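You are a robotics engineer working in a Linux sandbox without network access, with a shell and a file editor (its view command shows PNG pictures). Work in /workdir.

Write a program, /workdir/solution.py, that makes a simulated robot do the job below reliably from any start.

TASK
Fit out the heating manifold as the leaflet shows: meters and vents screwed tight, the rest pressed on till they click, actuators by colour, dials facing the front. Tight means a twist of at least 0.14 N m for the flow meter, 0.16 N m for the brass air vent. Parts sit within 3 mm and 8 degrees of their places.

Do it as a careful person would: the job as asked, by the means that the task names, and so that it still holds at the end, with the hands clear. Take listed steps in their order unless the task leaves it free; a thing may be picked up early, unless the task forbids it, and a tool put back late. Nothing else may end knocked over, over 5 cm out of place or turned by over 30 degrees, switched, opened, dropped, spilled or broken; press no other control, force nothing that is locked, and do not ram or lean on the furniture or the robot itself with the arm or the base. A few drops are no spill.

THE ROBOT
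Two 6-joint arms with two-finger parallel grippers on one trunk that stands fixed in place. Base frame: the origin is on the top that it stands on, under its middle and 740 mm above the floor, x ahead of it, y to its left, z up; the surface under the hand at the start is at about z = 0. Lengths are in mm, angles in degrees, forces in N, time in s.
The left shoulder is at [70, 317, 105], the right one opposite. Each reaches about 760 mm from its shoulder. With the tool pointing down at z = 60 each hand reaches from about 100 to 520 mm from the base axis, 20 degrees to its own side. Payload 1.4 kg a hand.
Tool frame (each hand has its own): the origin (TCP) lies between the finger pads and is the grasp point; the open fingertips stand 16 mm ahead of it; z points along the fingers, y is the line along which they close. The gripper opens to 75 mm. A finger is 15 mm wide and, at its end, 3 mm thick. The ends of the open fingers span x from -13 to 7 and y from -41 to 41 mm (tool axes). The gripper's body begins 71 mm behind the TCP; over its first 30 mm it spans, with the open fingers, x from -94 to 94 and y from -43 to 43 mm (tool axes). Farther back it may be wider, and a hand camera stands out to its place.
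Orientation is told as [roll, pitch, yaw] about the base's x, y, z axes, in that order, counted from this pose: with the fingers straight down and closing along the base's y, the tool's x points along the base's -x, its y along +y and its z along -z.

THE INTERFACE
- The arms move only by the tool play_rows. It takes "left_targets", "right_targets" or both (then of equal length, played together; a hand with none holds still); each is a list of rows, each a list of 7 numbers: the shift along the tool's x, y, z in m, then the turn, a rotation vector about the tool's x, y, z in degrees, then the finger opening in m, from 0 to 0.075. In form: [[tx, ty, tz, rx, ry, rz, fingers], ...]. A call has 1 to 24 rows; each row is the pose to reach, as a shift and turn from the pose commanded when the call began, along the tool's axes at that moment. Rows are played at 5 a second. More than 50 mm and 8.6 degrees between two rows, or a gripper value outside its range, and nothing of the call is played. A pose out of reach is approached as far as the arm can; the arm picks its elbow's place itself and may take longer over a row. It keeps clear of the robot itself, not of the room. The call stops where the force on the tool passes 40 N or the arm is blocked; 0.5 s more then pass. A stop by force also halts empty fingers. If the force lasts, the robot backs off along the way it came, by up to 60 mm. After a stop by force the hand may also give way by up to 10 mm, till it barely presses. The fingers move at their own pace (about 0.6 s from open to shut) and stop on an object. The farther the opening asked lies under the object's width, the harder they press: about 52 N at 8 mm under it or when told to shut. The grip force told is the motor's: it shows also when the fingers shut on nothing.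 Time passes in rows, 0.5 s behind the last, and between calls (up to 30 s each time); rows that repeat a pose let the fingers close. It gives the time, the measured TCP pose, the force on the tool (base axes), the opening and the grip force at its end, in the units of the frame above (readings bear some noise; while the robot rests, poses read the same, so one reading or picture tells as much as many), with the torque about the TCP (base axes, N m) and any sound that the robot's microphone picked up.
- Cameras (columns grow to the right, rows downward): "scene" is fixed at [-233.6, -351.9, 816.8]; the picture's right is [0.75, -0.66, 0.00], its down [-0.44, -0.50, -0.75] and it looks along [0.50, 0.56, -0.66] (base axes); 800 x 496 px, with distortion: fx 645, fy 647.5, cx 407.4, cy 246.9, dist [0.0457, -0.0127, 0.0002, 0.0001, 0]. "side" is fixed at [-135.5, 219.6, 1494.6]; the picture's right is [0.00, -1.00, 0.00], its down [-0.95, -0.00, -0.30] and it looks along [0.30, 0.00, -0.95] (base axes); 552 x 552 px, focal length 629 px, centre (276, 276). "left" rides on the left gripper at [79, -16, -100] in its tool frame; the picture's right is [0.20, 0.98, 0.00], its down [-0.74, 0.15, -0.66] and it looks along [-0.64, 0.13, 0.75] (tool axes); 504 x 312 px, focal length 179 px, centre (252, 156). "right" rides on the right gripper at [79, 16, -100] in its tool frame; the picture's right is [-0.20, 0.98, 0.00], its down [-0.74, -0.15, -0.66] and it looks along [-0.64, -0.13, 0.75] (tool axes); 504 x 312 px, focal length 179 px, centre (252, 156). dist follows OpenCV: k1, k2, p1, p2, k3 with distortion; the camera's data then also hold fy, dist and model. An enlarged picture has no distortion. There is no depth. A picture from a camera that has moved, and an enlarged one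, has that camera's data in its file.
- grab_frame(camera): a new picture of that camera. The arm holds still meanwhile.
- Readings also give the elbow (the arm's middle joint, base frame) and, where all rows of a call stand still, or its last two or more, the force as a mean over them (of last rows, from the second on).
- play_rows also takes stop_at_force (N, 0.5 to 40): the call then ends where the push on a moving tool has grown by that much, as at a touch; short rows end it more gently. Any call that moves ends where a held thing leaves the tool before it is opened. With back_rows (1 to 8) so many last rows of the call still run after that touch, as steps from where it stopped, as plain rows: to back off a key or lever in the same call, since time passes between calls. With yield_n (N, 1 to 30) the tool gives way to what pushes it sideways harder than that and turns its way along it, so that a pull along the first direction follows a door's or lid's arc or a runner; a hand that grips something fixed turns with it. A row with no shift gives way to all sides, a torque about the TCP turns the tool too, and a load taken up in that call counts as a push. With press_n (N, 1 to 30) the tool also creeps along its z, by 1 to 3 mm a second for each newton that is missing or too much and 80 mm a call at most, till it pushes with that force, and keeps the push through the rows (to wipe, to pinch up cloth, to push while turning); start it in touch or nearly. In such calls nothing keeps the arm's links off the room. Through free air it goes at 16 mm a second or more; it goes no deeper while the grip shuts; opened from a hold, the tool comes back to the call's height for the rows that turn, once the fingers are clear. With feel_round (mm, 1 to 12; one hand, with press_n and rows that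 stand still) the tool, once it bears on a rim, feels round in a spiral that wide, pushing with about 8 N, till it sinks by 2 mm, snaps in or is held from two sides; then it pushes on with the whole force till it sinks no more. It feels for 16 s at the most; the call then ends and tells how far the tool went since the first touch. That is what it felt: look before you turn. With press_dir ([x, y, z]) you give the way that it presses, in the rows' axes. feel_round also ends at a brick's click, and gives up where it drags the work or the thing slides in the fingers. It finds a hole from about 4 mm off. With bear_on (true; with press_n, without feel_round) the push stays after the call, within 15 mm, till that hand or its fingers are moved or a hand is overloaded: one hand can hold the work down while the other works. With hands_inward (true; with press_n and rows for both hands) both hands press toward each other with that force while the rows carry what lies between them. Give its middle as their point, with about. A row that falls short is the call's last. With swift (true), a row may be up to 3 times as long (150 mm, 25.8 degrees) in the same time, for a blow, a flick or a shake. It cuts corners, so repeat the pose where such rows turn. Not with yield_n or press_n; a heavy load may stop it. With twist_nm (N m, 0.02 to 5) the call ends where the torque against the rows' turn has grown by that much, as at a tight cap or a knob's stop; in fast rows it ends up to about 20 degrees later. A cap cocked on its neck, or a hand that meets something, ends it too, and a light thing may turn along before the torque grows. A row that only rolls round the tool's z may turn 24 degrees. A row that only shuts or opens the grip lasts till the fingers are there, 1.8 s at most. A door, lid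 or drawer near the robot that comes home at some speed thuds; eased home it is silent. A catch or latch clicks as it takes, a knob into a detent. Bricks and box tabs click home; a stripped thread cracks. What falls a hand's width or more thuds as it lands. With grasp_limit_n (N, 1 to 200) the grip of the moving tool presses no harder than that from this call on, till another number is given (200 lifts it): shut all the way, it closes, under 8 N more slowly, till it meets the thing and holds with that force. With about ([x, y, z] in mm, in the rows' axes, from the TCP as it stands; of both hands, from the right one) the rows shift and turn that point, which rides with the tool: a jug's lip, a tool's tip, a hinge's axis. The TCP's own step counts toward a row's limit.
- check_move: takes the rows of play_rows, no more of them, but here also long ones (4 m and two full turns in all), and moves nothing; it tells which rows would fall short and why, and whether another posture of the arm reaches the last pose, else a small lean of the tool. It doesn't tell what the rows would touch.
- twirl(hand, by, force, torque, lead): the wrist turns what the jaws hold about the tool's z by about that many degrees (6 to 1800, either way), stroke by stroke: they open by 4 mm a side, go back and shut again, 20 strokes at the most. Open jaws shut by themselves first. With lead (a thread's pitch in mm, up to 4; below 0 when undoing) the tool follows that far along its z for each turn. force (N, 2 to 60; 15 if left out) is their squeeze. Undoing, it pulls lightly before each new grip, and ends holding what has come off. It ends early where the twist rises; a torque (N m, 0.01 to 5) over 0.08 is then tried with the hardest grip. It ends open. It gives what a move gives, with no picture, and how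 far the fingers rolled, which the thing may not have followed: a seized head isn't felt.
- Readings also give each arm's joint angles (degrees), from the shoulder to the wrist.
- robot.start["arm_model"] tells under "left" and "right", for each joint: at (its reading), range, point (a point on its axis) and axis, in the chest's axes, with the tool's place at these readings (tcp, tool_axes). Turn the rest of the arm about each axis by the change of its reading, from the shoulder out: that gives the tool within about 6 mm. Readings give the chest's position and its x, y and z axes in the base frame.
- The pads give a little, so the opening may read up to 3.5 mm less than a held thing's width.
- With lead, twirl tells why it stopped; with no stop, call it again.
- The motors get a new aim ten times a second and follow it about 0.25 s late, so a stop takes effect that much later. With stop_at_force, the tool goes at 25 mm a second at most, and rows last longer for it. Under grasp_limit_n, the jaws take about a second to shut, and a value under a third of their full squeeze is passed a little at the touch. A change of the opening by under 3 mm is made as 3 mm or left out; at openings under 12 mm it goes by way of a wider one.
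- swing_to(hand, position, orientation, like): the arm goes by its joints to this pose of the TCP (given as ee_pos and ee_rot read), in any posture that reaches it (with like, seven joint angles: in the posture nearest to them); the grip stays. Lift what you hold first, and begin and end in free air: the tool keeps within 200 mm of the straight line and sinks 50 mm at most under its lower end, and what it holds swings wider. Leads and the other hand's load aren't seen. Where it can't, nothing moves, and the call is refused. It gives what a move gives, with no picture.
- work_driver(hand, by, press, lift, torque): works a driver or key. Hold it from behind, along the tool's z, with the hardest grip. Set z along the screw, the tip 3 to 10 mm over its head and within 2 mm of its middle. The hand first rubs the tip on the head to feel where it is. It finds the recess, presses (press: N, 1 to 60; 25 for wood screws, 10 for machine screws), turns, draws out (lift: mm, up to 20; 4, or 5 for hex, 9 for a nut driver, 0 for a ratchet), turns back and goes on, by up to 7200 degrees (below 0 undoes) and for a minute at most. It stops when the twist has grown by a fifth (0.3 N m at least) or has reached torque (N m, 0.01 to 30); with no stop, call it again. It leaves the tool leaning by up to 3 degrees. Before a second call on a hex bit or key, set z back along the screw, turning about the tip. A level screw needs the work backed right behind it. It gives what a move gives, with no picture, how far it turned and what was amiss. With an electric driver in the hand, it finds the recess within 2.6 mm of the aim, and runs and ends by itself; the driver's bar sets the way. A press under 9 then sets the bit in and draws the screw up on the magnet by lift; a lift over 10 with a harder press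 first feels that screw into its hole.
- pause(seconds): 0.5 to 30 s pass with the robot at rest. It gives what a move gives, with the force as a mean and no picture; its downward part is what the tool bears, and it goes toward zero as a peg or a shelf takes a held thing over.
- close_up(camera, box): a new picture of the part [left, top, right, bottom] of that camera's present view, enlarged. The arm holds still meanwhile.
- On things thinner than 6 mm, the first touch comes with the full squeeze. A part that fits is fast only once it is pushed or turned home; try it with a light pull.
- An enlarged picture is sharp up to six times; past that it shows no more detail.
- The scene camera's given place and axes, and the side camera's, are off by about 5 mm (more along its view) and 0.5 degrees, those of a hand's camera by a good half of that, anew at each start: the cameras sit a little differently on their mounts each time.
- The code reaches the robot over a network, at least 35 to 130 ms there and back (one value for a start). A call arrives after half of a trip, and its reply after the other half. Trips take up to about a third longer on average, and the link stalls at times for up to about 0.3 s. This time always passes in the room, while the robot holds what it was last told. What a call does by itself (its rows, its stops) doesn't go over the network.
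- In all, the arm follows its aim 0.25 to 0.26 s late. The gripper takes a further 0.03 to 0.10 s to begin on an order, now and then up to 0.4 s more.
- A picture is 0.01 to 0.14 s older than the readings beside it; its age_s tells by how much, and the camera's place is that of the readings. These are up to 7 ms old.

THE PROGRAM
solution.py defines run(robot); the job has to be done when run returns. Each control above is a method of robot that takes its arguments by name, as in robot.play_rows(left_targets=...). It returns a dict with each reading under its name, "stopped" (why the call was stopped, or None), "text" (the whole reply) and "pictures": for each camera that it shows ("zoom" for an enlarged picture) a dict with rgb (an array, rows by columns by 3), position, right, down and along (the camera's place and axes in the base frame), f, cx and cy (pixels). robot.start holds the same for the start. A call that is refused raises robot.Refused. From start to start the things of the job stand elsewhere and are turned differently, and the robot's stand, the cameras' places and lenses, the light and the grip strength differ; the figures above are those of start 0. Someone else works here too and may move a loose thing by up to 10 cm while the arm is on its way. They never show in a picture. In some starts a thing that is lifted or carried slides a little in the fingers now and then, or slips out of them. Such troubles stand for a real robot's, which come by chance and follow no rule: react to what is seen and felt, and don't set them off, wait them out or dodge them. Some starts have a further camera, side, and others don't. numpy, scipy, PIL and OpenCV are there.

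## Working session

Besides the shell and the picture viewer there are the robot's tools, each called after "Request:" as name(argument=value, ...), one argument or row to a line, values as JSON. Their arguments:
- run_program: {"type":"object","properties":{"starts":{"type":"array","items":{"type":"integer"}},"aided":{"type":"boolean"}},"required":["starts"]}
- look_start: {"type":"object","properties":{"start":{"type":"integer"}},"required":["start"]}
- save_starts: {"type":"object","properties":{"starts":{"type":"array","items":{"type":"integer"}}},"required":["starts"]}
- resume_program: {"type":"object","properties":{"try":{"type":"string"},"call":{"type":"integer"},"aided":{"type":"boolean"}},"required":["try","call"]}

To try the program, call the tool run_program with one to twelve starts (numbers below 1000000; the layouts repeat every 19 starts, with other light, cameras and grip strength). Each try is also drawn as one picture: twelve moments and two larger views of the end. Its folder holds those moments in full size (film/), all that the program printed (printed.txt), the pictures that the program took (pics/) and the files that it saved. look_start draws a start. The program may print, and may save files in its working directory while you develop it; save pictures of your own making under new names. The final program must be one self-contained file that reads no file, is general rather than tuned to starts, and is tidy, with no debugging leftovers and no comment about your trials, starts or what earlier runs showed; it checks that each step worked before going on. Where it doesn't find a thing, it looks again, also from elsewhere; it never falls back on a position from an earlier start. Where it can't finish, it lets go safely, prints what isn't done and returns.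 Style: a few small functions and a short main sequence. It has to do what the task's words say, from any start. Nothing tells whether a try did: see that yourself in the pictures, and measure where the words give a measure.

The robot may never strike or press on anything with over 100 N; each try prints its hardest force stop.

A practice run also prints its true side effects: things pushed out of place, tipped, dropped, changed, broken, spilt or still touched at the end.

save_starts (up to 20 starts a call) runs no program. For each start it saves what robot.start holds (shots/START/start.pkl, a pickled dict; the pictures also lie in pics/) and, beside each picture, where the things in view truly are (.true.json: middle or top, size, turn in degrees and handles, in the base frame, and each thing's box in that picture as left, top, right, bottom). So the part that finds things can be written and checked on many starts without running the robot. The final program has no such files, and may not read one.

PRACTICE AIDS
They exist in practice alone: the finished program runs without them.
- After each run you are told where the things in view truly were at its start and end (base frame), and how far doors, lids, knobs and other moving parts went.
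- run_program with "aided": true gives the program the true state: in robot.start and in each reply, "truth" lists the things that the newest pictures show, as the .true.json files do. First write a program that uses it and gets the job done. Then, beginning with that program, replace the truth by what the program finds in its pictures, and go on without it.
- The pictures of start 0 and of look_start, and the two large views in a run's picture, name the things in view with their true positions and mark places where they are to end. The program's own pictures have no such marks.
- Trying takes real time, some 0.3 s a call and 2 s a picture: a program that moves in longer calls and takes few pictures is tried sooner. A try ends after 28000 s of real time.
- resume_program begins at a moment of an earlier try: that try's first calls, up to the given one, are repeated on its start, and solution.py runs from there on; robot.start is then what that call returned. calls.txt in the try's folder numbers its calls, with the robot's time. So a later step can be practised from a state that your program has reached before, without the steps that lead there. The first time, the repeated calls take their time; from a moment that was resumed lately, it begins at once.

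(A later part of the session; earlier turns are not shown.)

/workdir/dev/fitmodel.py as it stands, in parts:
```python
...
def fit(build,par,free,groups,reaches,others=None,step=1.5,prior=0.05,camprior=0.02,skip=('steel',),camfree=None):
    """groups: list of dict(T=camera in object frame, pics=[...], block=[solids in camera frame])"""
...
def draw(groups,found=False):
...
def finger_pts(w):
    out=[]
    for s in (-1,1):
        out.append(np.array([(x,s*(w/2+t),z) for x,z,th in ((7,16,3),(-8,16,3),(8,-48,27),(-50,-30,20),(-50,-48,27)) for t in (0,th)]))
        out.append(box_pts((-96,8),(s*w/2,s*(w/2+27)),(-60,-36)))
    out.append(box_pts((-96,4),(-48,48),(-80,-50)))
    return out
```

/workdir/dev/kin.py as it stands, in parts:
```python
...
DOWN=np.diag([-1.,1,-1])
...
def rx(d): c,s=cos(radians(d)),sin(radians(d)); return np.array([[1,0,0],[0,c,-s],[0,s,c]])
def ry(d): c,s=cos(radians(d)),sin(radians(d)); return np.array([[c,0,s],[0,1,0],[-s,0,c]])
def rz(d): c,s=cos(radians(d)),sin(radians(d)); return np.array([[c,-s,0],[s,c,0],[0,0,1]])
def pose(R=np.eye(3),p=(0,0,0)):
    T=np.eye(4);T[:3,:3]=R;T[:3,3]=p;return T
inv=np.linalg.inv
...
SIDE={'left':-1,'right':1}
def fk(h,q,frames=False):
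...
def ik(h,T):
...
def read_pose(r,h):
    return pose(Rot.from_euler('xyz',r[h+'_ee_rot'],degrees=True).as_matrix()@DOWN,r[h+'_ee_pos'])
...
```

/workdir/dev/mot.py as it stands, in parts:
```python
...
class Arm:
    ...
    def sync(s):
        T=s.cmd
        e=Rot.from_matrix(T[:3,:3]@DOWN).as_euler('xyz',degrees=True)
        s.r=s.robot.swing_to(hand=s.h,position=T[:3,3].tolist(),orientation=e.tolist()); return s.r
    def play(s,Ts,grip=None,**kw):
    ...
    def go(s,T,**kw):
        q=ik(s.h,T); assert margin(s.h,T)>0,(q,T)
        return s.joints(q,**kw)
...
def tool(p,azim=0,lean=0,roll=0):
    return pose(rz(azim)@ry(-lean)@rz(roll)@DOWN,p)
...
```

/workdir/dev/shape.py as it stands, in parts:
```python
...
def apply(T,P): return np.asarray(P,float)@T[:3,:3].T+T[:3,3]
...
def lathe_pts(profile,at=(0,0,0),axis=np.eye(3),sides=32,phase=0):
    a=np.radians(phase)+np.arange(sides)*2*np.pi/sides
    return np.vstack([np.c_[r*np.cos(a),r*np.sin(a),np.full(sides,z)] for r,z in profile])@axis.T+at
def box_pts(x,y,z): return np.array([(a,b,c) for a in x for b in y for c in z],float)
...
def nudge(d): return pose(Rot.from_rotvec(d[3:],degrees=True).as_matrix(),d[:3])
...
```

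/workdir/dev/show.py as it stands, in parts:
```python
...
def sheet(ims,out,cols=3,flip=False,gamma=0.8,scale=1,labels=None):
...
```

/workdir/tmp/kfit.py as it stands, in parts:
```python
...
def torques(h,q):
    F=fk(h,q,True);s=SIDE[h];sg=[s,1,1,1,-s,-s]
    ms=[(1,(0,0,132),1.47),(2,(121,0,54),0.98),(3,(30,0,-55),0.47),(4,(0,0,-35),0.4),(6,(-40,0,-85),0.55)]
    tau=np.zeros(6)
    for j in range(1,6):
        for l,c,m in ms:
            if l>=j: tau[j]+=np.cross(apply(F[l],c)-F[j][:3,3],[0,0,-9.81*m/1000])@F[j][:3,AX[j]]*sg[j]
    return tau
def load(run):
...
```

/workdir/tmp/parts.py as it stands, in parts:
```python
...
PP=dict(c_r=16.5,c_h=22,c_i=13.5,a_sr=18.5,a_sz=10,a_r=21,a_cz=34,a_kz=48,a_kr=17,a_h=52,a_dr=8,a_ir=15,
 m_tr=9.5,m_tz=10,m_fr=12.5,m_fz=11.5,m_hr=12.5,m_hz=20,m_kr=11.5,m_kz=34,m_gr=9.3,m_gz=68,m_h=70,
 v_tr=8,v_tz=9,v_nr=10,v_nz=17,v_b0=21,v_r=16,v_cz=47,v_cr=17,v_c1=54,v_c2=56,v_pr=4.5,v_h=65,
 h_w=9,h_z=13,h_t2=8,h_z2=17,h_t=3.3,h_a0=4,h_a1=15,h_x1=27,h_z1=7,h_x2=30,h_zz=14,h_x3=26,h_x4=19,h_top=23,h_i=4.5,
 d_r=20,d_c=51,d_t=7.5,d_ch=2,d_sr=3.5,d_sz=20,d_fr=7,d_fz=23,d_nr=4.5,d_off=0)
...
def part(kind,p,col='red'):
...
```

View /workdir/tmp/a.png

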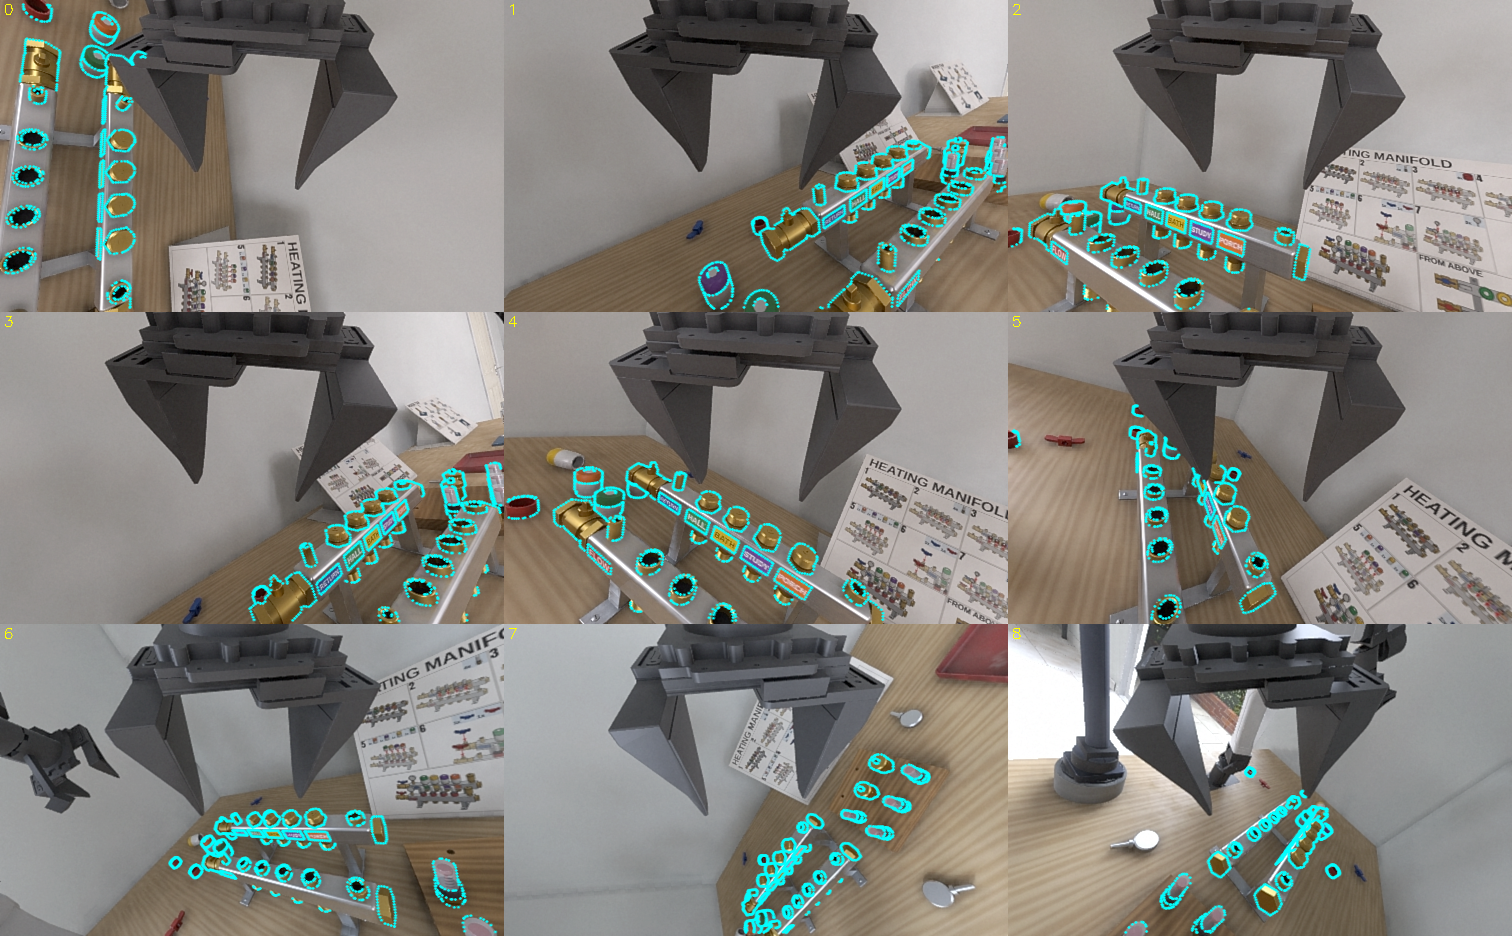

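```bash
cd /workdir; cat > tmp/kfit2.py <<'E'
import sys,pickle,time; sys.path.insert(0,'dev');sys.path.insert(0,'tmp')
from mot import *
from shape import *
from kfit import load,torques
from scipy.optimize import least_squares
np.set_printoptions(precision=2,suppress=True,linewidth=200)
D=load('008_start0')
par,Ts,infos=pickle.load(open('tmp/ba3.pkl','rb'))
M=pose(rz(par['Myaw']),(par['Mx'],par['My'],par['Mz']))
for d,T,I in zip(D,Ts,infos): d['W']=M@T;d['I']=I
def vec(E): return np.r_[E[:3,3],Rot.from_matrix(E[:3,:3]).as_rotvec(degrees=True)]
def fk2(h,q,base,L):
    s=SIDE[h]
    T=pose(p=(60,-300*s,0))@nudge(base)@pose(rz(s*q[0]),(0,0,105))@pose(ry(q[1]),(20+L[0],0,0))@pose(ry(q[2]-90),(0,0,264+L[1]))@pose(ry(q[3]-90),(245+L[2],L[3],60))
    return T@pose(rx(-s*(q[4]-90)),(L[4],0,-74+L[5]))@pose(rz(-s*q[5]))@pose(DOWN,(-44,0,-166.3))
def solve(D,h,terms,base=0,links=0,f=0):
    D=[d for d in D if d['h']==h]
    n=24+6*len(terms)
    def res(p,split=False):
        R=[]
        for d in D:
            q=d['qr']+p[:6]
            for k,t in enumerate(terms): q=q+p[24+6*k:30+6*k]*t(d)
            R.append(vec(inv(d['W'])@fk2(h,q,p[12:18],p[18:24])@d['mount']@nudge(p[6:12])))
        R=np.array(R)
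        if split: return R
        pr=np.r_[[3]*6,3,3,3,.3,.3,.3,np.array([20,20,20,2,2,1e-3])*(base+1e-4),[10*links+1e-3]*6,[3]*(6*len(terms))]
        return np.r_[(R/[.5,.5,.5,.15,.15,.15]).ravel(),p/pr]
    s=least_squares(res,np.zeros(n),loss='soft_l1',max_nfev=25)
    R=res(s.x,True);print(h,'rms',np.sqrt((R**2).mean(0)),'med',np.median(abs(R),0)*1.48);print(s.x.reshape(-1,6)[[0,1]+[2]*base+[3]*links+list(range(4,4+len(terms)))])
    return s.x,R
if __name__=='__main__':
  for h in SIDE:
    tau=lambda d:d['tau']
    solve(D,h,[tau]);solve(D,h,[tau],1);solve(D,h,[tau],1,1)
    solve(D,h,[tau,lambda d:np.tanh(d['tau']/0.03)*[0,0,0,1,1,1],lambda d:d['dir']],1,0)
E
time timeout 550 python tmp/kfit2.py
```

```text
left rms [3.13 3.25 2.08 0.19 0.28 0.36] med [3.46 3.42 2.37 0.19 0.22 0.39]
[[ -0.25  -2.76   5.01  -6.25  -1.43   1.14]
 [ -1.19   2.89 -17.8   -0.43  -0.03  -0.01]
 [  0.     0.11  -0.29  -0.01   0.22  33.55]]
left rms [0.73 0.73 0.89 0.18 0.18 0.13] med [0.52 0.6  0.88 0.18 0.16 0.12]
[[ -0.7    0.35  -1.14  -4.41  -1.93   1.07]
 [ -3.94   0.32   1.3    0.01  -0.1   -0.03]
 [-18.6    1.45  -2.16   0.38  -1.03   0.  ]
 [  0.     0.02   0.17  -0.01   0.68   0.66]]
left rms [0.76 0.64 0.89 0.17 0.17 0.14] med [0.63 0.61 0.91 0.17 0.15 0.11]
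[[ -0.82   0.99  -1.32  -4.68  -1.95   0.95]
 [ -4.1    0.15   0.76   0.04  -0.1   -0.03]
 [-17.84   1.47  -2.21   0.33  -1.05   0.  ]
 [ -2.74  -0.85  -0.41  -0.83   0.53   1.62]
 [  0.    -0.01   0.16  -0.06   0.69   0.34]]
left rms [0.67 0.7  0.7  0.18 0.15 0.13] med [0.52 0.77 0.53 0.13 0.11 0.11]
[[ -0.66   0.36  -1.    -2.16  -1.93   1.09]
 [ -4.03   0.18   1.53   0.02  -0.09  -0.02]
 [-18.68   1.66  -2.19   0.38  -1.1    0.  ]
 [ -0.     0.03   0.13  -0.08   0.22   0.14]
 [  0.    -0.    -0.    -2.16   0.14  -0.01]
 [ -0.13  -0.03   0.    -0.04  -0.06  -0.07]]
right rms [1.22 1.13 1.27 0.25 0.24 0.28] med [0.84 0.84 1.5  0.34 0.18 0.26]
[[ 1.43 -1.47  1.01 -1.14  2.41 -1.54]
 [-0.1  -0.03 -2.71 -0.19  0.16  0.11]
 [ 0.    0.15 -0.05  0.42 -0.22  5.98]]
right rms [0.43 0.4  0.5  0.09 0.12 0.08] med [0.42 0.28 0.42 0.08 0.13 0.1 ]
[[ 0.44 -0.06 -0.4  -0.35  1.28 -1.88]
 [-0.7   1.28 -3.76 -0.09  0.1   0.09]
 [-0.53  2.07 -4.24 -0.07 -0.83  0.  ]
 [ 0.    0.05  0.03  0.26  0.23  4.08]]
right rms [0.4  0.42 0.5  0.09 0.12 0.08] med [0.4  0.26 0.51 0.06 0.12 0.11]
[[ 0.44  0.07 -0.54 -0.36  1.28 -1.88]
 [-0.73  1.39 -3.78 -0.08  0.1   0.08]
 [-0.13  2.51 -4.   -0.03 -0.87  0.  ]
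 [-0.9  -0.22 -0.24 -0.01  0.25 -0.1 ]
 [ 0.    0.04  0.05  0.22  0.3   4.38]]
right rms [0.38 0.35 0.36 0.07 0.05 0.07] med [0.42 0.29 0.34 0.05 0.05 0.07]
[[ 0.34  0.14 -0.5  -0.16  1.13 -1.92]
 [-0.74  1.38 -3.78 -0.1   0.08  0.07]
 [-0.91  2.11 -4.09 -0.02 -0.93  0.  ]
 [-0.    0.04  0.04  0.2   0.5   0.1 ]
 [-0.    0.    0.   -0.16  0.02  0.08]
 [-0.12 -0.05 -0.03 -0.02 -0.02 -0.05]]
real	0m16.227s
user	0m19.471s
sys	0m0.044s
```

```bash
cd /workdir; cat > tmp/l.py <<'E'
import sys,pickle; sys.path.insert(0,'dev');sys.path.insert(0,'tmp')
from mot import *
from kfit import torques
np.set_printoptions(precision=2,suppress=True,linewidth=200)
for run in('008_start0','008_start19'):
  D=pickle.load(open(f'tmp/{run}.pkl','rb'))
  for h in SIDE:
    d=[x for x in D if x['h']==h]
    e=np.array([x['q']-ik(h,read_pose(x['r'],h)) for x in d]);s=np.array([np.sign(x['q']-x['q0']) for x in d]);tau=np.array([torques(h,x['q']) for x in d]);big=np.array([abs(x['q']-x['q0'])>3 for x in d])
    print(run,h)
    for j in range(6):
        k=big[:,j];A=np.c_[np.ones(len(e)),s[:,j],tau[:,j],s[:,j]*abs(tau[:,j])][k];c=np.linalg.lstsq(A,e[k,j],rcond=1e-3)[0];print(j,c,(e[k,j]-A@c).std().round(2),'tau',tau[:,j].min().round(1),tau[:,j].max().round(1))
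E
timeout 100 python tmp/l.py
```

```text
008_start0 left
0 [0.06 0.19 0.   0.  ] 0.23 tau 0.0 0.0
1 [ 0.07  0.14 -0.    0.07] 0.26 tau 1.3 6.4
2 [-1.11 -0.06  0.2   0.12] 0.41 tau 3.9 5.5
3 [-0.13  0.25  0.12  0.27] 0.41 tau 0.4 1.2
4 [ 0.09  0.6  -0.21 -0.28] 0.24 tau -0.4 0.3
5 [ 0.13  0.41 13.57 13.06] 0.26 tau -0.0 0.0
008_start0 right
0 [-0.07  0.17  0.    0.  ] 0.2 tau 0.0 0.0
1 [-0.04 -0.1  -0.03  0.12] 0.23 tau 1.5 8.3
2 [ 1.52 -1.81 -0.27  0.43] 0.5 tau 4.2 6.1
3 [-0.15  0.48  0.07 -0.05] 0.42 tau 0.6 1.3
4 [-0.01  0.35 -0.62  0.19] 0.17 tau -0.3 0.4
5 [-0.12  0.15  6.52 29.54] 0.21 tau -0.0 0.0
008_start19 left
0 [0.06 0.12 0.   0.  ] 0.28 tau 0.0 0.0
1 [ 0.02 -0.02 -0.02  0.12] 0.3 tau 1.3 6.4
2 [-0.    0.91 -0.01 -0.06] 0.41 tau 3.9 5.5
3 [ 0.23 -0.14 -0.22  0.71] 0.33 tau 0.4 1.2
4 [0.06 0.55 0.09 0.26] 0.2 tau -0.4 0.3
5 [-0.02  0.24  1.7  19.35] 0.29 tau -0.0 0.0
008_start19 right
0 [-0.13  0.2   0.    0.  ] 0.14 tau 0.0 0.0
1 [-0.12 -0.01  0.03  0.1 ] 0.28 tau 1.5 8.3
2 [-0.33  0.49  0.02  0.  ] 0.49 tau 4.2 6.1
3 [ 0.73 -0.31 -0.58  0.73] 0.32 tau 0.6 1.3
4 [ 0.03  0.28 -0.6   0.49] 0.18 tau -0.3 0.4
5 [-0.13  0.36  0.33 14.45] 0.21 tau -0.0 0.0
```

```bash
cd /workdir; cat > solution.py <<'E'
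import sys,os,time
sys.path.insert(0,'/workdir/dev')
from mot import *
def run(robot):
    A=Arm(robot,'left');A.sync()
    A.go(tool([200,540,260],55,30))
    A.go(tool([270,300,260],0,30))
    q0=ik('left',A.cmd);log=[]
    seq=np.r_[np.arange(0,2.01,0.2),np.arange(2,-2.01,-0.2),np.arange(-2,0.01,0.2)]
    for a in seq:
        q=q0+a*np.array([1,1,-1,1,1,1])
        A.play([fk('left',q)])
        log.append((a,q,ik('left',read_pose(A.r,'left')),A.r['left_ft_force'],A.r['time']))
    for k in range(6):
        r=robot.pause(seconds=2);log.append((a,q,ik('left',read_pose(r,'left')),r['left_ft_force'],r['time']))
    print(r['text'])
    pickle.dump((q0,log),open('out.pkl','wb'))
E
```

```text
(no output)
```

Request:
run_program(
  starts=[0],
)

```text
start 0: the program ran to its end; ended at 54 s after 52 calls; force stops 0; side effects: none; picture: runs/009_start0/film.png
truly, at the start (base frame, mm): flow meter middle [274.0, -5.0, 53.0], turned -79.0 degrees; flow meter middle [287.0, -70.0, 53.0], turned -79.0 degrees; flow meter middle [299.0, -134.0, 53.0], turned -79.0 degrees; flow meter middle [336.0, 7.0, 53.0], turned -79.0 degrees; red locking collar middle [272.0, 581.0, 11.0], turned 39.0 degrees; red locking collar middle [69.0, 483.0, 11.0], turned -146.0 degrees; red locking collar middle [278.0, 741.0, 11.0], turned 90.0 degrees; red locking collar middle [521.0, 413.0, 11.0], turned 2.0 degrees; brass air vent middle [349.0, -57.0, 52.0], turned -79.0 degrees; brass air vent middle [362.0, -122.0, 52.0], turned -79.0 degrees; green actuator middle [354.0, 503.0, 26.0], turned -101.0 degrees; yellow actuator middle [382.0, 718.0, 21.0], turned 117.0 degrees; purple actuator middle [436.0, 539.0, 26.0], turned -75.0 degrees; orange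 actuator middle [365.0, 592.0, 26.0], turned -108.0 degrees; red valve handle middle [143.0, 505.0, 9.0], turned -176.0 degrees; blue valve handle middle [621.0, 540.0, 9.0], turned 140.0 degrees
truly, at the end (base frame, mm): flow meter middle [274.0, -5.0, 53.0], turned -79.0 degrees; flow meter middle [287.0, -70.0, 53.0], turned -79.0 degrees; flow meter middle [299.0, -134.0, 53.0], turned -79.0 degrees; flow meter middle [336.0, 7.0, 53.0], turned -79.0 degrees; red locking collar middle [272.0, 581.0, 11.0], turned 39.0 degrees; red locking collar middle [69.0, 483.0, 11.0], turned -146.0 degrees; red locking collar middle [278.0, 741.0, 11.0], turned 90.0 degrees; red locking collar middle [521.0, 413.0, 11.0], turned 2.0 degrees; brass air vent middle [349.0, -57.0, 52.0], turned -79.0 degrees; brass air vent middle [362.0, -122.0, 52.0], turned -79.0 degrees; green actuator middle [354.0, 503.0, 26.0], turned -101.0 degrees; yellow actuator middle [382.0, 718.0, 21.0], turned 117.0 degrees; purple actuator middle [436.0, 539.0, 26.0], turned -75.0 degrees; orange actuator middle [365.0, 592.0, 26.0], turned -108.0 degrees; red valve handle middle [143.0, 505.0, 9.0], turned -176.0 degrees; blue valve handle middle [621.0, 540.0, 9.0], turned 140.0 degrees
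time: 53.7
left_ee_pos: [270.8, 299.8, 259.7]
left_ee_rot: [-0.1, -30.5, -0.6]
left_ft_force: [-0.1, 0.9, 0.0]
left_mean force: [-0.36, 0.29, -1.13]
left_wrist_torque: [-0.02, -0.02, -0.05]
left_width: 75.0
left_grasp_force: 0.2
left_joint angles: [-0.2, -22.8, 0.0, 92.7, 79.7, 89.5, -0.7]
left_elbow: [-21.9, 299.8, 348.0]
right_ee_pos: [396.9, -295.9, 119.3]
right_ee_rot: [0.3, 1.9, -0.3]
right_ft_force: [-0.4, -0.5, -0.4]
right_mean force: [0.05, 0.01, -0.15]
right_wrist_torque: [-0.03, -0.01, 0.0]
right_width: 75.0
right_grasp_force: 0.0
right_joint angles: [0.4, 26.4, 0.0, 73.7, 81.9, 89.7, 0.7]
right_elbow: [197.2, -299.1, 342.0]
chest position: [-0.2, -0.1, 105.0]
chest axes: [[1.0, 0.0, 0.0], [0.0, 1.0, 0.0], [0.0, 0.0, 1.0]]
```

```bash
cd /workdir; python -c "import matplotlib; print(matplotlib.__version__)"; cat > tmp/l.py <<'E'
import sys,pickle; sys.path.insert(0,'dev');sys.path.insert(0,'tmp')
from mot import *
np.set_printoptions(precision=2,suppress=True,linewidth=200)
q0,log=pickle.load(open('runs/009_start0/out.pkl','rb'))
for a,q,r,f,t in log: print(round(a,1),(r-q0)*[1,1,-1,1,1,1],f,t)
E
timeout 100 python tmp/l.py
```

```text
0.0 [-0.44  0.13  0.14 -0.48 -0.88 -0.81] [0.5, -0.3, -0.1] 5.8
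0.2 [-0.28  0.22  0.23 -0.39 -0.59 -0.5 ] [0.3, 0.8, 0.6] 6.6
0.4 [ 0.16  0.17  0.15 -0.23  0.03 -0.12] [-0.3, 0.2, -1.6] 7.3
0.6 [ 0.16  0.18  0.12 -0.26 -0.02 -0.21] [0.8, -0.1, 0.7] 8.1
0.8 [ 0.36  0.85  0.45  0.4   0.28 -0.03] [-1.0, 0.1, -1.5] 8.9
1.0 [0.64 0.82 0.49 0.47 0.42 0.21] [-0.4, 0.0, -0.3] 9.6
1.2 [0.64 0.92 0.51 0.59 0.57 0.12] [-0.7, 1.2, -1.3] 10.4
1.4 [0.98 0.94 0.63 0.7  0.73 0.42] [-1.0, 0.7, -2.2] 11.2
1.6 [1.39 1.19 0.57 0.6  1.27 1.22] [-0.9, 0.3, -1.7] 11.9
1.8 [1.39 1.49 0.98 1.01 1.36 1.22] [0.5, -0.2, -1.6] 12.7
2.0 [1.76 1.54 1.14 1.13 1.54 1.54] [0.5, 0.1, -1.2] 13.5
2.0 [1.76 1.54 1.14 1.13 1.54 1.54] [-0.9, 0.4, -0.8] 14.2
1.8 [1.76 1.54 1.14 1.13 1.54 1.54] [-0.7, 0.2, -1.7] 15.0
1.6 [1.76 1.55 1.18 1.15 1.54 1.54] [0.2, 0.5, -0.2] 15.8
1.4 [1.6  1.47 1.04 1.   1.56 1.58] [0.3, -1.2, -0.2] 16.6
1.2 [1.6  1.49 1.08 1.02 1.56 1.58] [-0.4, 0.2, -0.9] 17.3
1.0 [1.04 1.36 1.02 0.99 1.29 1.44] [1.4, -0.4, 0.7] 18.1
0.8 [1.01 1.36 1.02 0.99 1.27 1.41] [-0.1, -0.5, 0.7] 18.9
0.6 [0.73 1.03 1.01 0.99 0.95 0.99] [-0.2, -1.4, 1.1] 19.6
0.4 [0.73 1.01 1.   1.   0.95 0.99] [0.9, -0.5, 1.3] 20.4
0.2 [0.38 0.36 0.54 0.58 0.58 0.67] [-0.9, -1.0, -1.5] 21.3
0.0 [0.06 0.18 0.29 0.41 0.28 0.49] [1.2, -1.2, 0.8] 22.0
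-0.2 [-0.11  0.18  0.28  0.3   0.19  0.34] [-0.4, -0.4, 1.5] 22.8
-0.4 [-0.47 -0.09 -0.01  0.18 -0.19 -0.15] [1.0, -0.6, 1.3] 23.8
-0.6 [-0.5  -0.1  -0.04  0.16 -0.25 -0.26] [0.5, -0.2, 1.2] 24.5
-0.8 [-0.6  -0.67 -0.48 -0.31 -0.5  -0.35] [0.7, -0.2, 1.9] 25.3
-1.0 [-0.6  -0.67 -0.48 -0.31 -0.5  -0.35] [0.8, -1.6, 1.4] 26.1
-1.2 [-0.82 -0.82 -0.78 -0.45 -0.61 -0.53] [0.3, 0.3, 0.8] 26.8
-1.4 [-0.82 -1.48 -1.28 -0.99 -0.72 -0.53] [0.1, -0.6, 0.9] 27.6
-1.6 [-0.86 -1.39 -1.2  -0.9  -0.74 -0.56] [-0.1, -0.6, 0.1] 28.4
-1.8 [-1.26 -1.33 -1.09 -0.84 -0.89 -0.82] [0.9, -0.6, 0.7] 29.1
-2.0 [-1.78 -1.98 -1.97 -1.67 -1.54 -1.69] [0.9, -0.5, 1.6] 29.9
-2.0 [-1.78 -1.98 -1.97 -1.67 -1.54 -1.69] [0.2, -1.0, 0.9] 30.7
-1.8 [-1.53 -2.   -1.99 -1.66 -1.36 -1.56] [-0.3, -0.2, -0.8] 31.4
-1.6 [-1.49 -1.97 -1.97 -1.68 -1.34 -1.52] [-0.3, 0.3, -1.3] 32.2
-1.4 [-1.49 -1.97 -1.97 -1.68 -1.39 -1.6 ] [-0.8, 0.1, 0.8] 33.0
-1.2 [-1.22 -0.99 -1.39 -1.18 -1.38 -1.48] [-1.2, 0.0, -1.6] 33.8
-1.0 [-1.18 -0.99 -1.39 -1.18 -1.41 -1.53] [0.0, 0.8, -0.5] 34.5
-0.8 [-1.22 -0.97 -1.39 -1.19 -1.48 -1.47] [-1.1, -0.2, -1.6] 35.3
-0.6 [-0.97 -0.66 -1.04 -0.97 -1.05 -1.27] [-1.5, 0.5, -1.3] 36.1
-0.4 [-0.94 -0.63 -0.99 -0.95 -1.03 -1.24] [-0.3, -0.1, -1.2] 36.9
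-0.2 [-0.34 -0.3  -0.57 -0.57 -0.53 -0.73] [-1.4, 0.7, -1.6] 37.6
-0.0 [-0.34 -0.38 -0.62 -0.64 -0.58 -0.81] [-1.1, 0.2, -1.3] 38.4
-0.0 [-0.34 -0.35 -0.58 -0.63 -0.58 -0.81] [0.4, 0.5, -1.2] 41.0
-0.0 [-0.3  -0.32 -0.51 -0.59 -0.56 -0.78] [0.7, 0.8, -1.7] 43.5
-0.0 [-0.3  -0.29 -0.47 -0.58 -0.56 -0.78] [-1.0, 1.6, -1.0] 46.1
-0.0 [-0.23 -0.31 -0.48 -0.57 -0.52 -0.72] [-0.5, 0.2, -1.4] 48.6
-0.0 [-0.24 -0.38 -0.5  -0.62 -0.52 -0.72] [-0.7, -0.5, -1.5] 51.2
-0.0 [-0.2  -0.35 -0.46 -0.61 -0.51 -0.69] [-0.1, 0.9, 0.0] 53.7Traceback (most recent call last):
  File "<string>", line 1, in <module>
    import matplotlib; print(matplotlib.__version__)
    ^^^^^^^^^^^^^^^^^
ModuleNotFoundError: No module named 'matplotlib'
```

```bash
cd /workdir; cat > tmp/ba4.py <<'E'
import sys,pickle,json; sys.path.insert(0,'dev');sys.path.insert(0,'tmp')
from mot import *
from parts import *
import kfit2
from kfit import torques
np.set_printoptions(precision=2,suppress=True,linewidth=200)
tau=lambda d:d['tau']
cal={h:kfit2.solve(kfit2.D,h,[tau],1)[0] for h in SIDE}
mount={d['h']:d['mount'] for d in kfit2.D}
pickle.dump((cal,mount),open('tmp/cal0.pkl','wb'))
def toolT(h,r):
    p=cal[h];q=ik(h,read_pose(r,h));return kfit2.fk2(h,q+p[:6]+p[24:30]*torques(h,q),p[12:18],p[18:24])
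out=pickle.load(open('runs/006_start0/out.pkl','rb'))+pickle.load(open('runs/007_start0/out.pkl','rb'))
groups=[]
for o in out:
    if o['name'] in('man','up'): continue
    h=o['h'];H=mount[h]@nudge(cal[h][6:12])
    groups.append(dict(T=toolT(h,o['r'])@H,pics=o['pics'][1:],block=[apply(inv(H),p) for p in finger_pts(75)],name=o['name']))
def lying(c,yaw,h): return pose(rz(yaw)@rx(90),c)@pose(p=(0,0,-h/2))
def build(p):
    things=[('collar',pose(p=(272,581,0)),0),('collar',pose(p=(278,741,0)),0),('actuator',pose(p=(354,503,0)),'green'),('actuator',pose(p=(436,539,0)),'purple'),('actuator',pose(p=(365,592,0)),'orange'),
 ('vent',pose(p=(349,-57,19)),0),('vent',pose(p=(362,-122,19)),0)]+[('meter',pose(p=(x,y,18)),0) for x,y in((274,-5),(287,-70),(299,-134),(336,7))]
    things+=[('actuator',lying((382,718,21),p['ayaw'],52),'yellow'),('handle',lying((143,505,9),p['hyaw'],23),'red'),('dial',pose(rz(p['dyaw'])@rx(90),(p['dx'],p['dy'],7.5))@pose(p=(0,0,-51)),0)]
    S=[]
    for kind,T,col in things: S+=[(apply(T,pts),paint) for pts,paint in part(kind,p,col)]
    return S+[(box_pts((250,400),(-170,40),(0,28)),'wood')]
par=dict(PP,ayaw=117+90,hyaw=-176,dyaw=-90,dx=300,dy=-250)
pickle.dump(groups,open('tmp/g4.pkl','wb'))
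fit(build,par,[],groups,[1],camprior=1e6,skip=('wood',))
ims=draw(groups);sheet(ims[:16],'tmp/a.png',4,True,scale=0.9)
for g in groups:
    if g['name']=='dial':
        pic=g['pics'][0];print(g['T'],pic['f'],pic['cx'],pic['cy'])
E
time timeout 550 python tmp/ba4.py | tail -n 22 | cut -c1-200
```

```text
[[ 0.44 -0.06 -0.4  -0.35  1.28 -1.88]
 [-0.7   1.28 -3.76 -0.09  0.1   0.09]
 [-0.53  2.07 -4.24 -0.07 -0.83  0.  ]
 [ 0.    0.05  0.03  0.26  0.23  4.08]]
1 6562 med 2.03; 
{'c_r': 16.5, 'c_h': 22.0, 'c_i': 13.5, 'a_sr': 18.5, 'a_sz': 10.0, 'a_r': 21.0, 'a_cz': 34.0, 'a_kz': 48.0, 'a_kr': 17.0, 'a_h': 52.0, 'a_dr': 8.0, 'a_ir': 15.0, 'm_tr': 9.5, 'm_tz': 10.0, 'm_fr': 12
[[  -0.01    0.62    0.78  303.46]
 [   1.     -0.01    0.01 -239.19]
 [   0.01    0.78   -0.62  155.85]
 [   0.      0.      0.      1.  ]] 587.3 219.2 262.7
[[  -0.03    0.23    0.97  246.07]
 [   1.     -0.07    0.05 -265.75]
 [   0.08    0.97   -0.23   83.39]
 [   0.      0.      0.      1.  ]] 613.2 164.6 250.3
[[  -0.      0.62    0.78  301.54]
 [   1.     -0.01    0.01 -239.32]
 [   0.01    0.78   -0.62  155.52]
 [   0.      0.      0.      1.  ]] 593.6 220.5 258.9
[[  -0.02    0.23    0.97  246.35]
 [   1.     -0.07    0.04 -266.04]
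 [   0.08    0.97   -0.23   83.02]
 [   0.      0.      0.      1.  ]] 613.2 161.1 250.3
real	0m5.036s
user	0m5.142s
sys	0m0.100s
```

View /workdir/tmp/a.png

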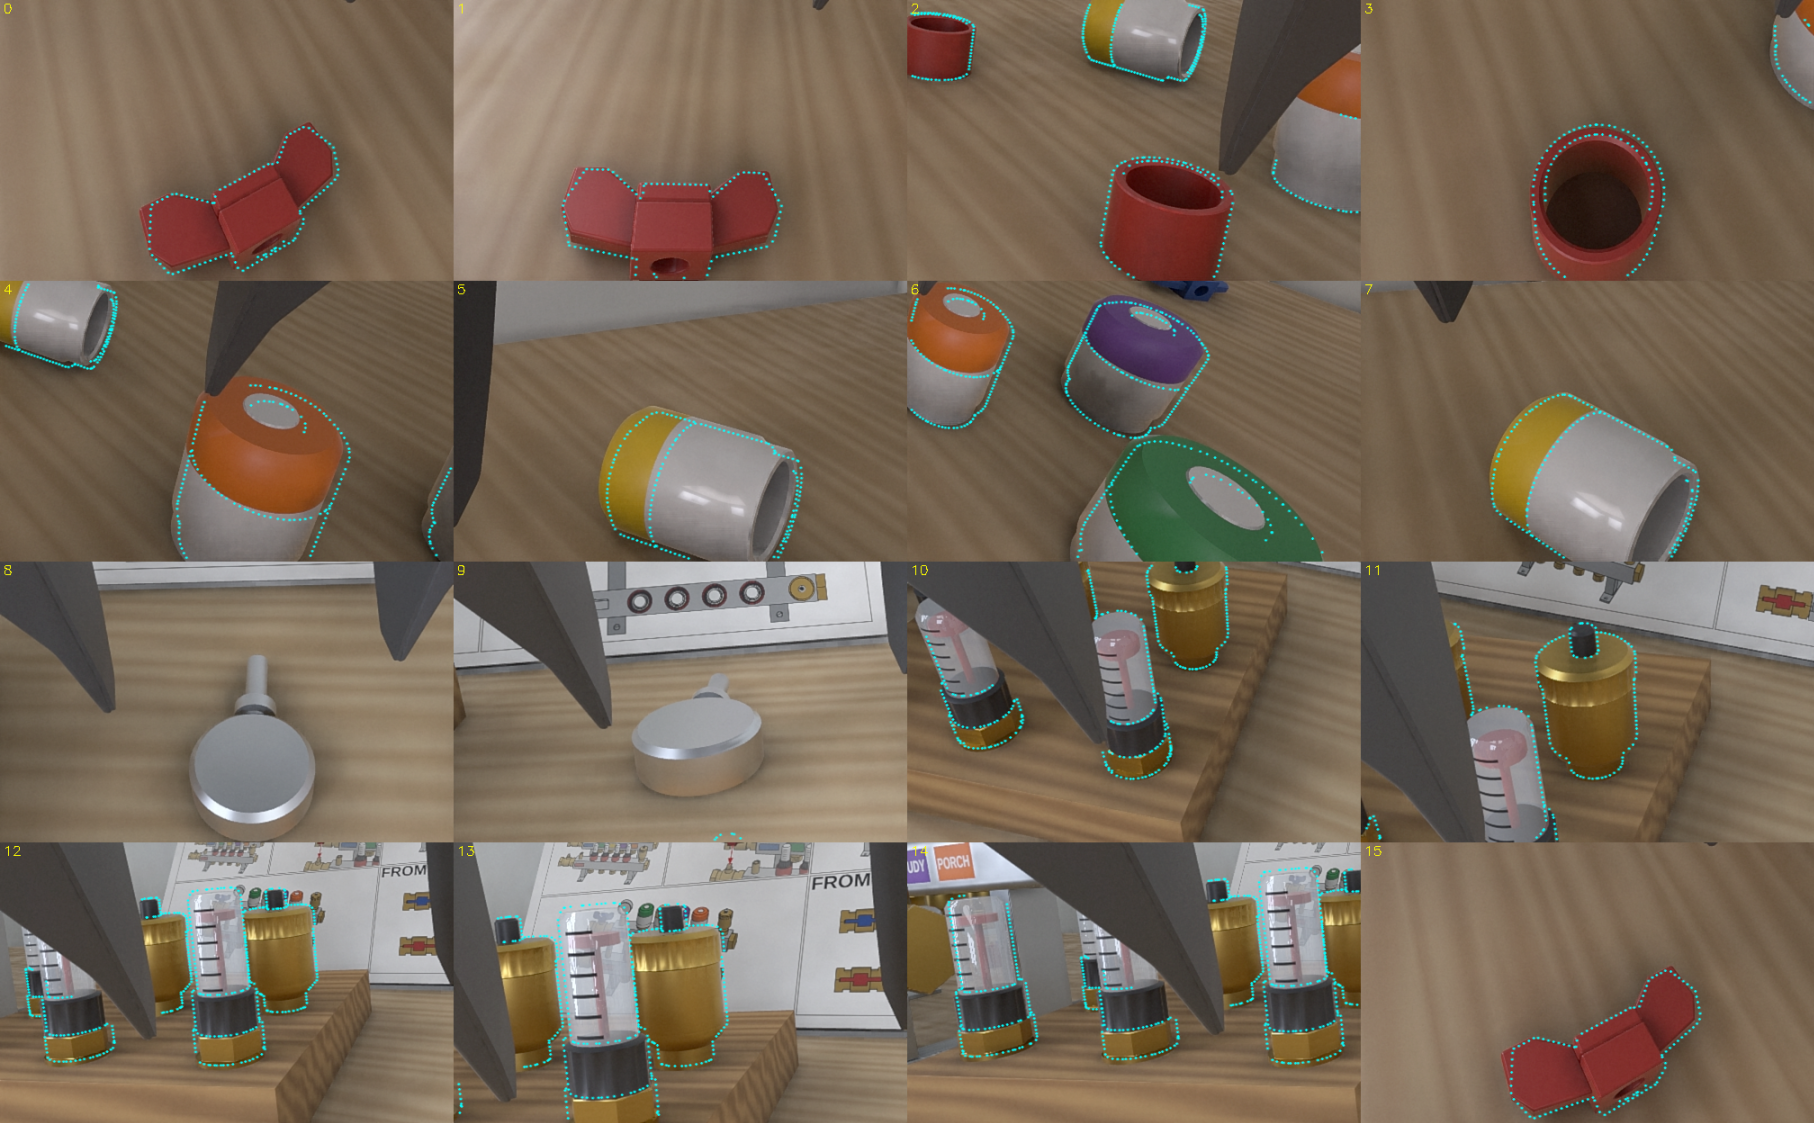

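```bash
cd /workdir; cat > tmp/ba5.py <<'E'
import sys,pickle,json; sys.path.insert(0,'dev');sys.path.insert(0,'tmp')
from mot import *
from parts import *
import parts
np.set_printoptions(precision=2,suppress=True,linewidth=200)
groups=pickle.load(open('tmp/g4.pkl','rb'))
def lying(c,yaw,h): return pose(rz(yaw)@rx(90),c)@pose(p=(0,0,-h/2))
def build(p):
    things=[('collar',pose(p=(272,581,0)),0),('collar',pose(p=(278,741,0)),0),('actuator',pose(p=(354,503,0)),'green'),('actuator',pose(p=(436,539,0)),'purple'),('actuator',pose(p=(365,592,0)),'orange'),
 ('vent',pose(p=(349,-57,19)),0),('vent',pose(p=(362,-122,19)),0)]+[('meter',pose(p=(x,y,18)),0) for x,y in((274,-5),(287,-70),(299,-134),(336,7))]
    things+=[('actuator',lying((382,718,21),p['ayaw'],52),'yellow'),('handle',lying((143,505,9),p['hyaw'],23),'red'),('dial',pose(rz(p['dyaw'])@rx(90+p['dtilt']),(p['dx'],p['dy'],7.5))@pose(p=(0,0,-51)),0)]
    S=[]
    for kind,T,col in things:
        S+=[(apply(T,pts),paint) for pts,paint in part(kind,p,col) if paint!='darkred' or kind!='collar']
        if kind=='collar': S.append((apply(T,lathe_pts([(p['c_i'],21),(p['c_i'],22.02)])),'darkred'))
    return S+[(box_pts((250,400),(-170,40),(0,28)),'wood')]
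par=dict(PP,ayaw=117+90,hyaw=-176,dyaw=-90,dx=400,dy=-236,dtilt=0,a_kz=46)
fit(build,par,['dx','dy','dyaw'],groups,[3,3,2,2],camprior=3,skip=('wood',))
fit(build,par,[k for k in par if k not in('c_r','c_h','a_r','a_h','m_h','v_h','v_cr','m_fr','d_r','h_w','h_x2','h_top','dtilt')],groups,[2,2,1.5,1.5,1,1,1,.7,.7,.5,.5],prior=1,camprior=3,skip=('wood',),step=1)
ims=draw(groups);sheet(ims[:16],'tmp/a.png',4,True,scale=0.9)
pickle.dump(par,open('tmp/ba5.pkl','wb'))
E
time timeout 550 python tmp/ba5.py | tail -n 2 
```

```text
2 10313 med 1.14; 2 10279 med 0.58; 1.5 9895 med 0.5; 1.5 9890 med 0.48; 1 10268 med 0.48; 1 9733 med 0.46; 1 10491 med 0.48; 0.7 9779 med 0.43; 0.7 10478 med 0.45; 0.5 9976 med 0.42; 0.5 10130 med 0.42; 
{'c_r': 16.5, 'c_h': 22.0, 'c_i': 12.73, 'a_sr': 19.63, 'a_sz': 10.03, 'a_r': 21.0, 'a_cz': 33.69, 'a_kz': 46.27, 'a_kr': 17.7, 'a_h': 52.0, 'a_dr': 8.15, 'a_ir': 12.54, 'm_tr': 9.5, 'm_tz': 10.28, 'm_fr': 12.5, 'm_fz': 9.93, 'm_hr': 12.06, 'm_hz': 20.79, 'm_kr': 11.08, 'm_kz': 34.46, 'm_gr': 9.7, 'm_gz': 67.3, 'm_h': 70.0, 'v_tr': 8.0, 'v_tz': 8.74, 'v_nr': 10.75, 'v_nz': 16.33, 'v_b0': 19.32, 'v_r': 15.29, 'v_cz': 45.36, 'v_cr': 17.0, 'v_c1': 51.04, 'v_c2': 55.49, 'v_pr': 4.13, 'v_h': 65.0, 'h_w': 9.0, 'h_z': 13.0, 'h_t2': 10.09, 'h_z2': 15.82, 'h_t': 3.47, 'h_a0': 3.97, 'h_a1': 15.13, 'h_x1': 26.37, 'h_z1': 7.34, 'h_x2': 30.0, 'h_zz': 12.96, 'h_x3': 28.55, 'h_x4': 20.04, 'h_top': 23.0, 'h_i': 2.44, 'd_r': 20.0, 'd_c': 50.7, 'd_t': 7.13, 'd_ch': 2.37, 'd_sr': 3.89, 'd_sz': 23.87, 'd_fr': 7.47, 'd_fz': 23.49, 'd_nr': 4.64, 'd_off': 0.17, 'ayaw': 206.18, 'hyaw': -175.94, 'dyaw': -91.72, 'dx': 404.65, 'dy': -235.52, 'dtilt': 0.0}
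real	0m9.359s
user	0m10.800s
sys	0m0.100s
```

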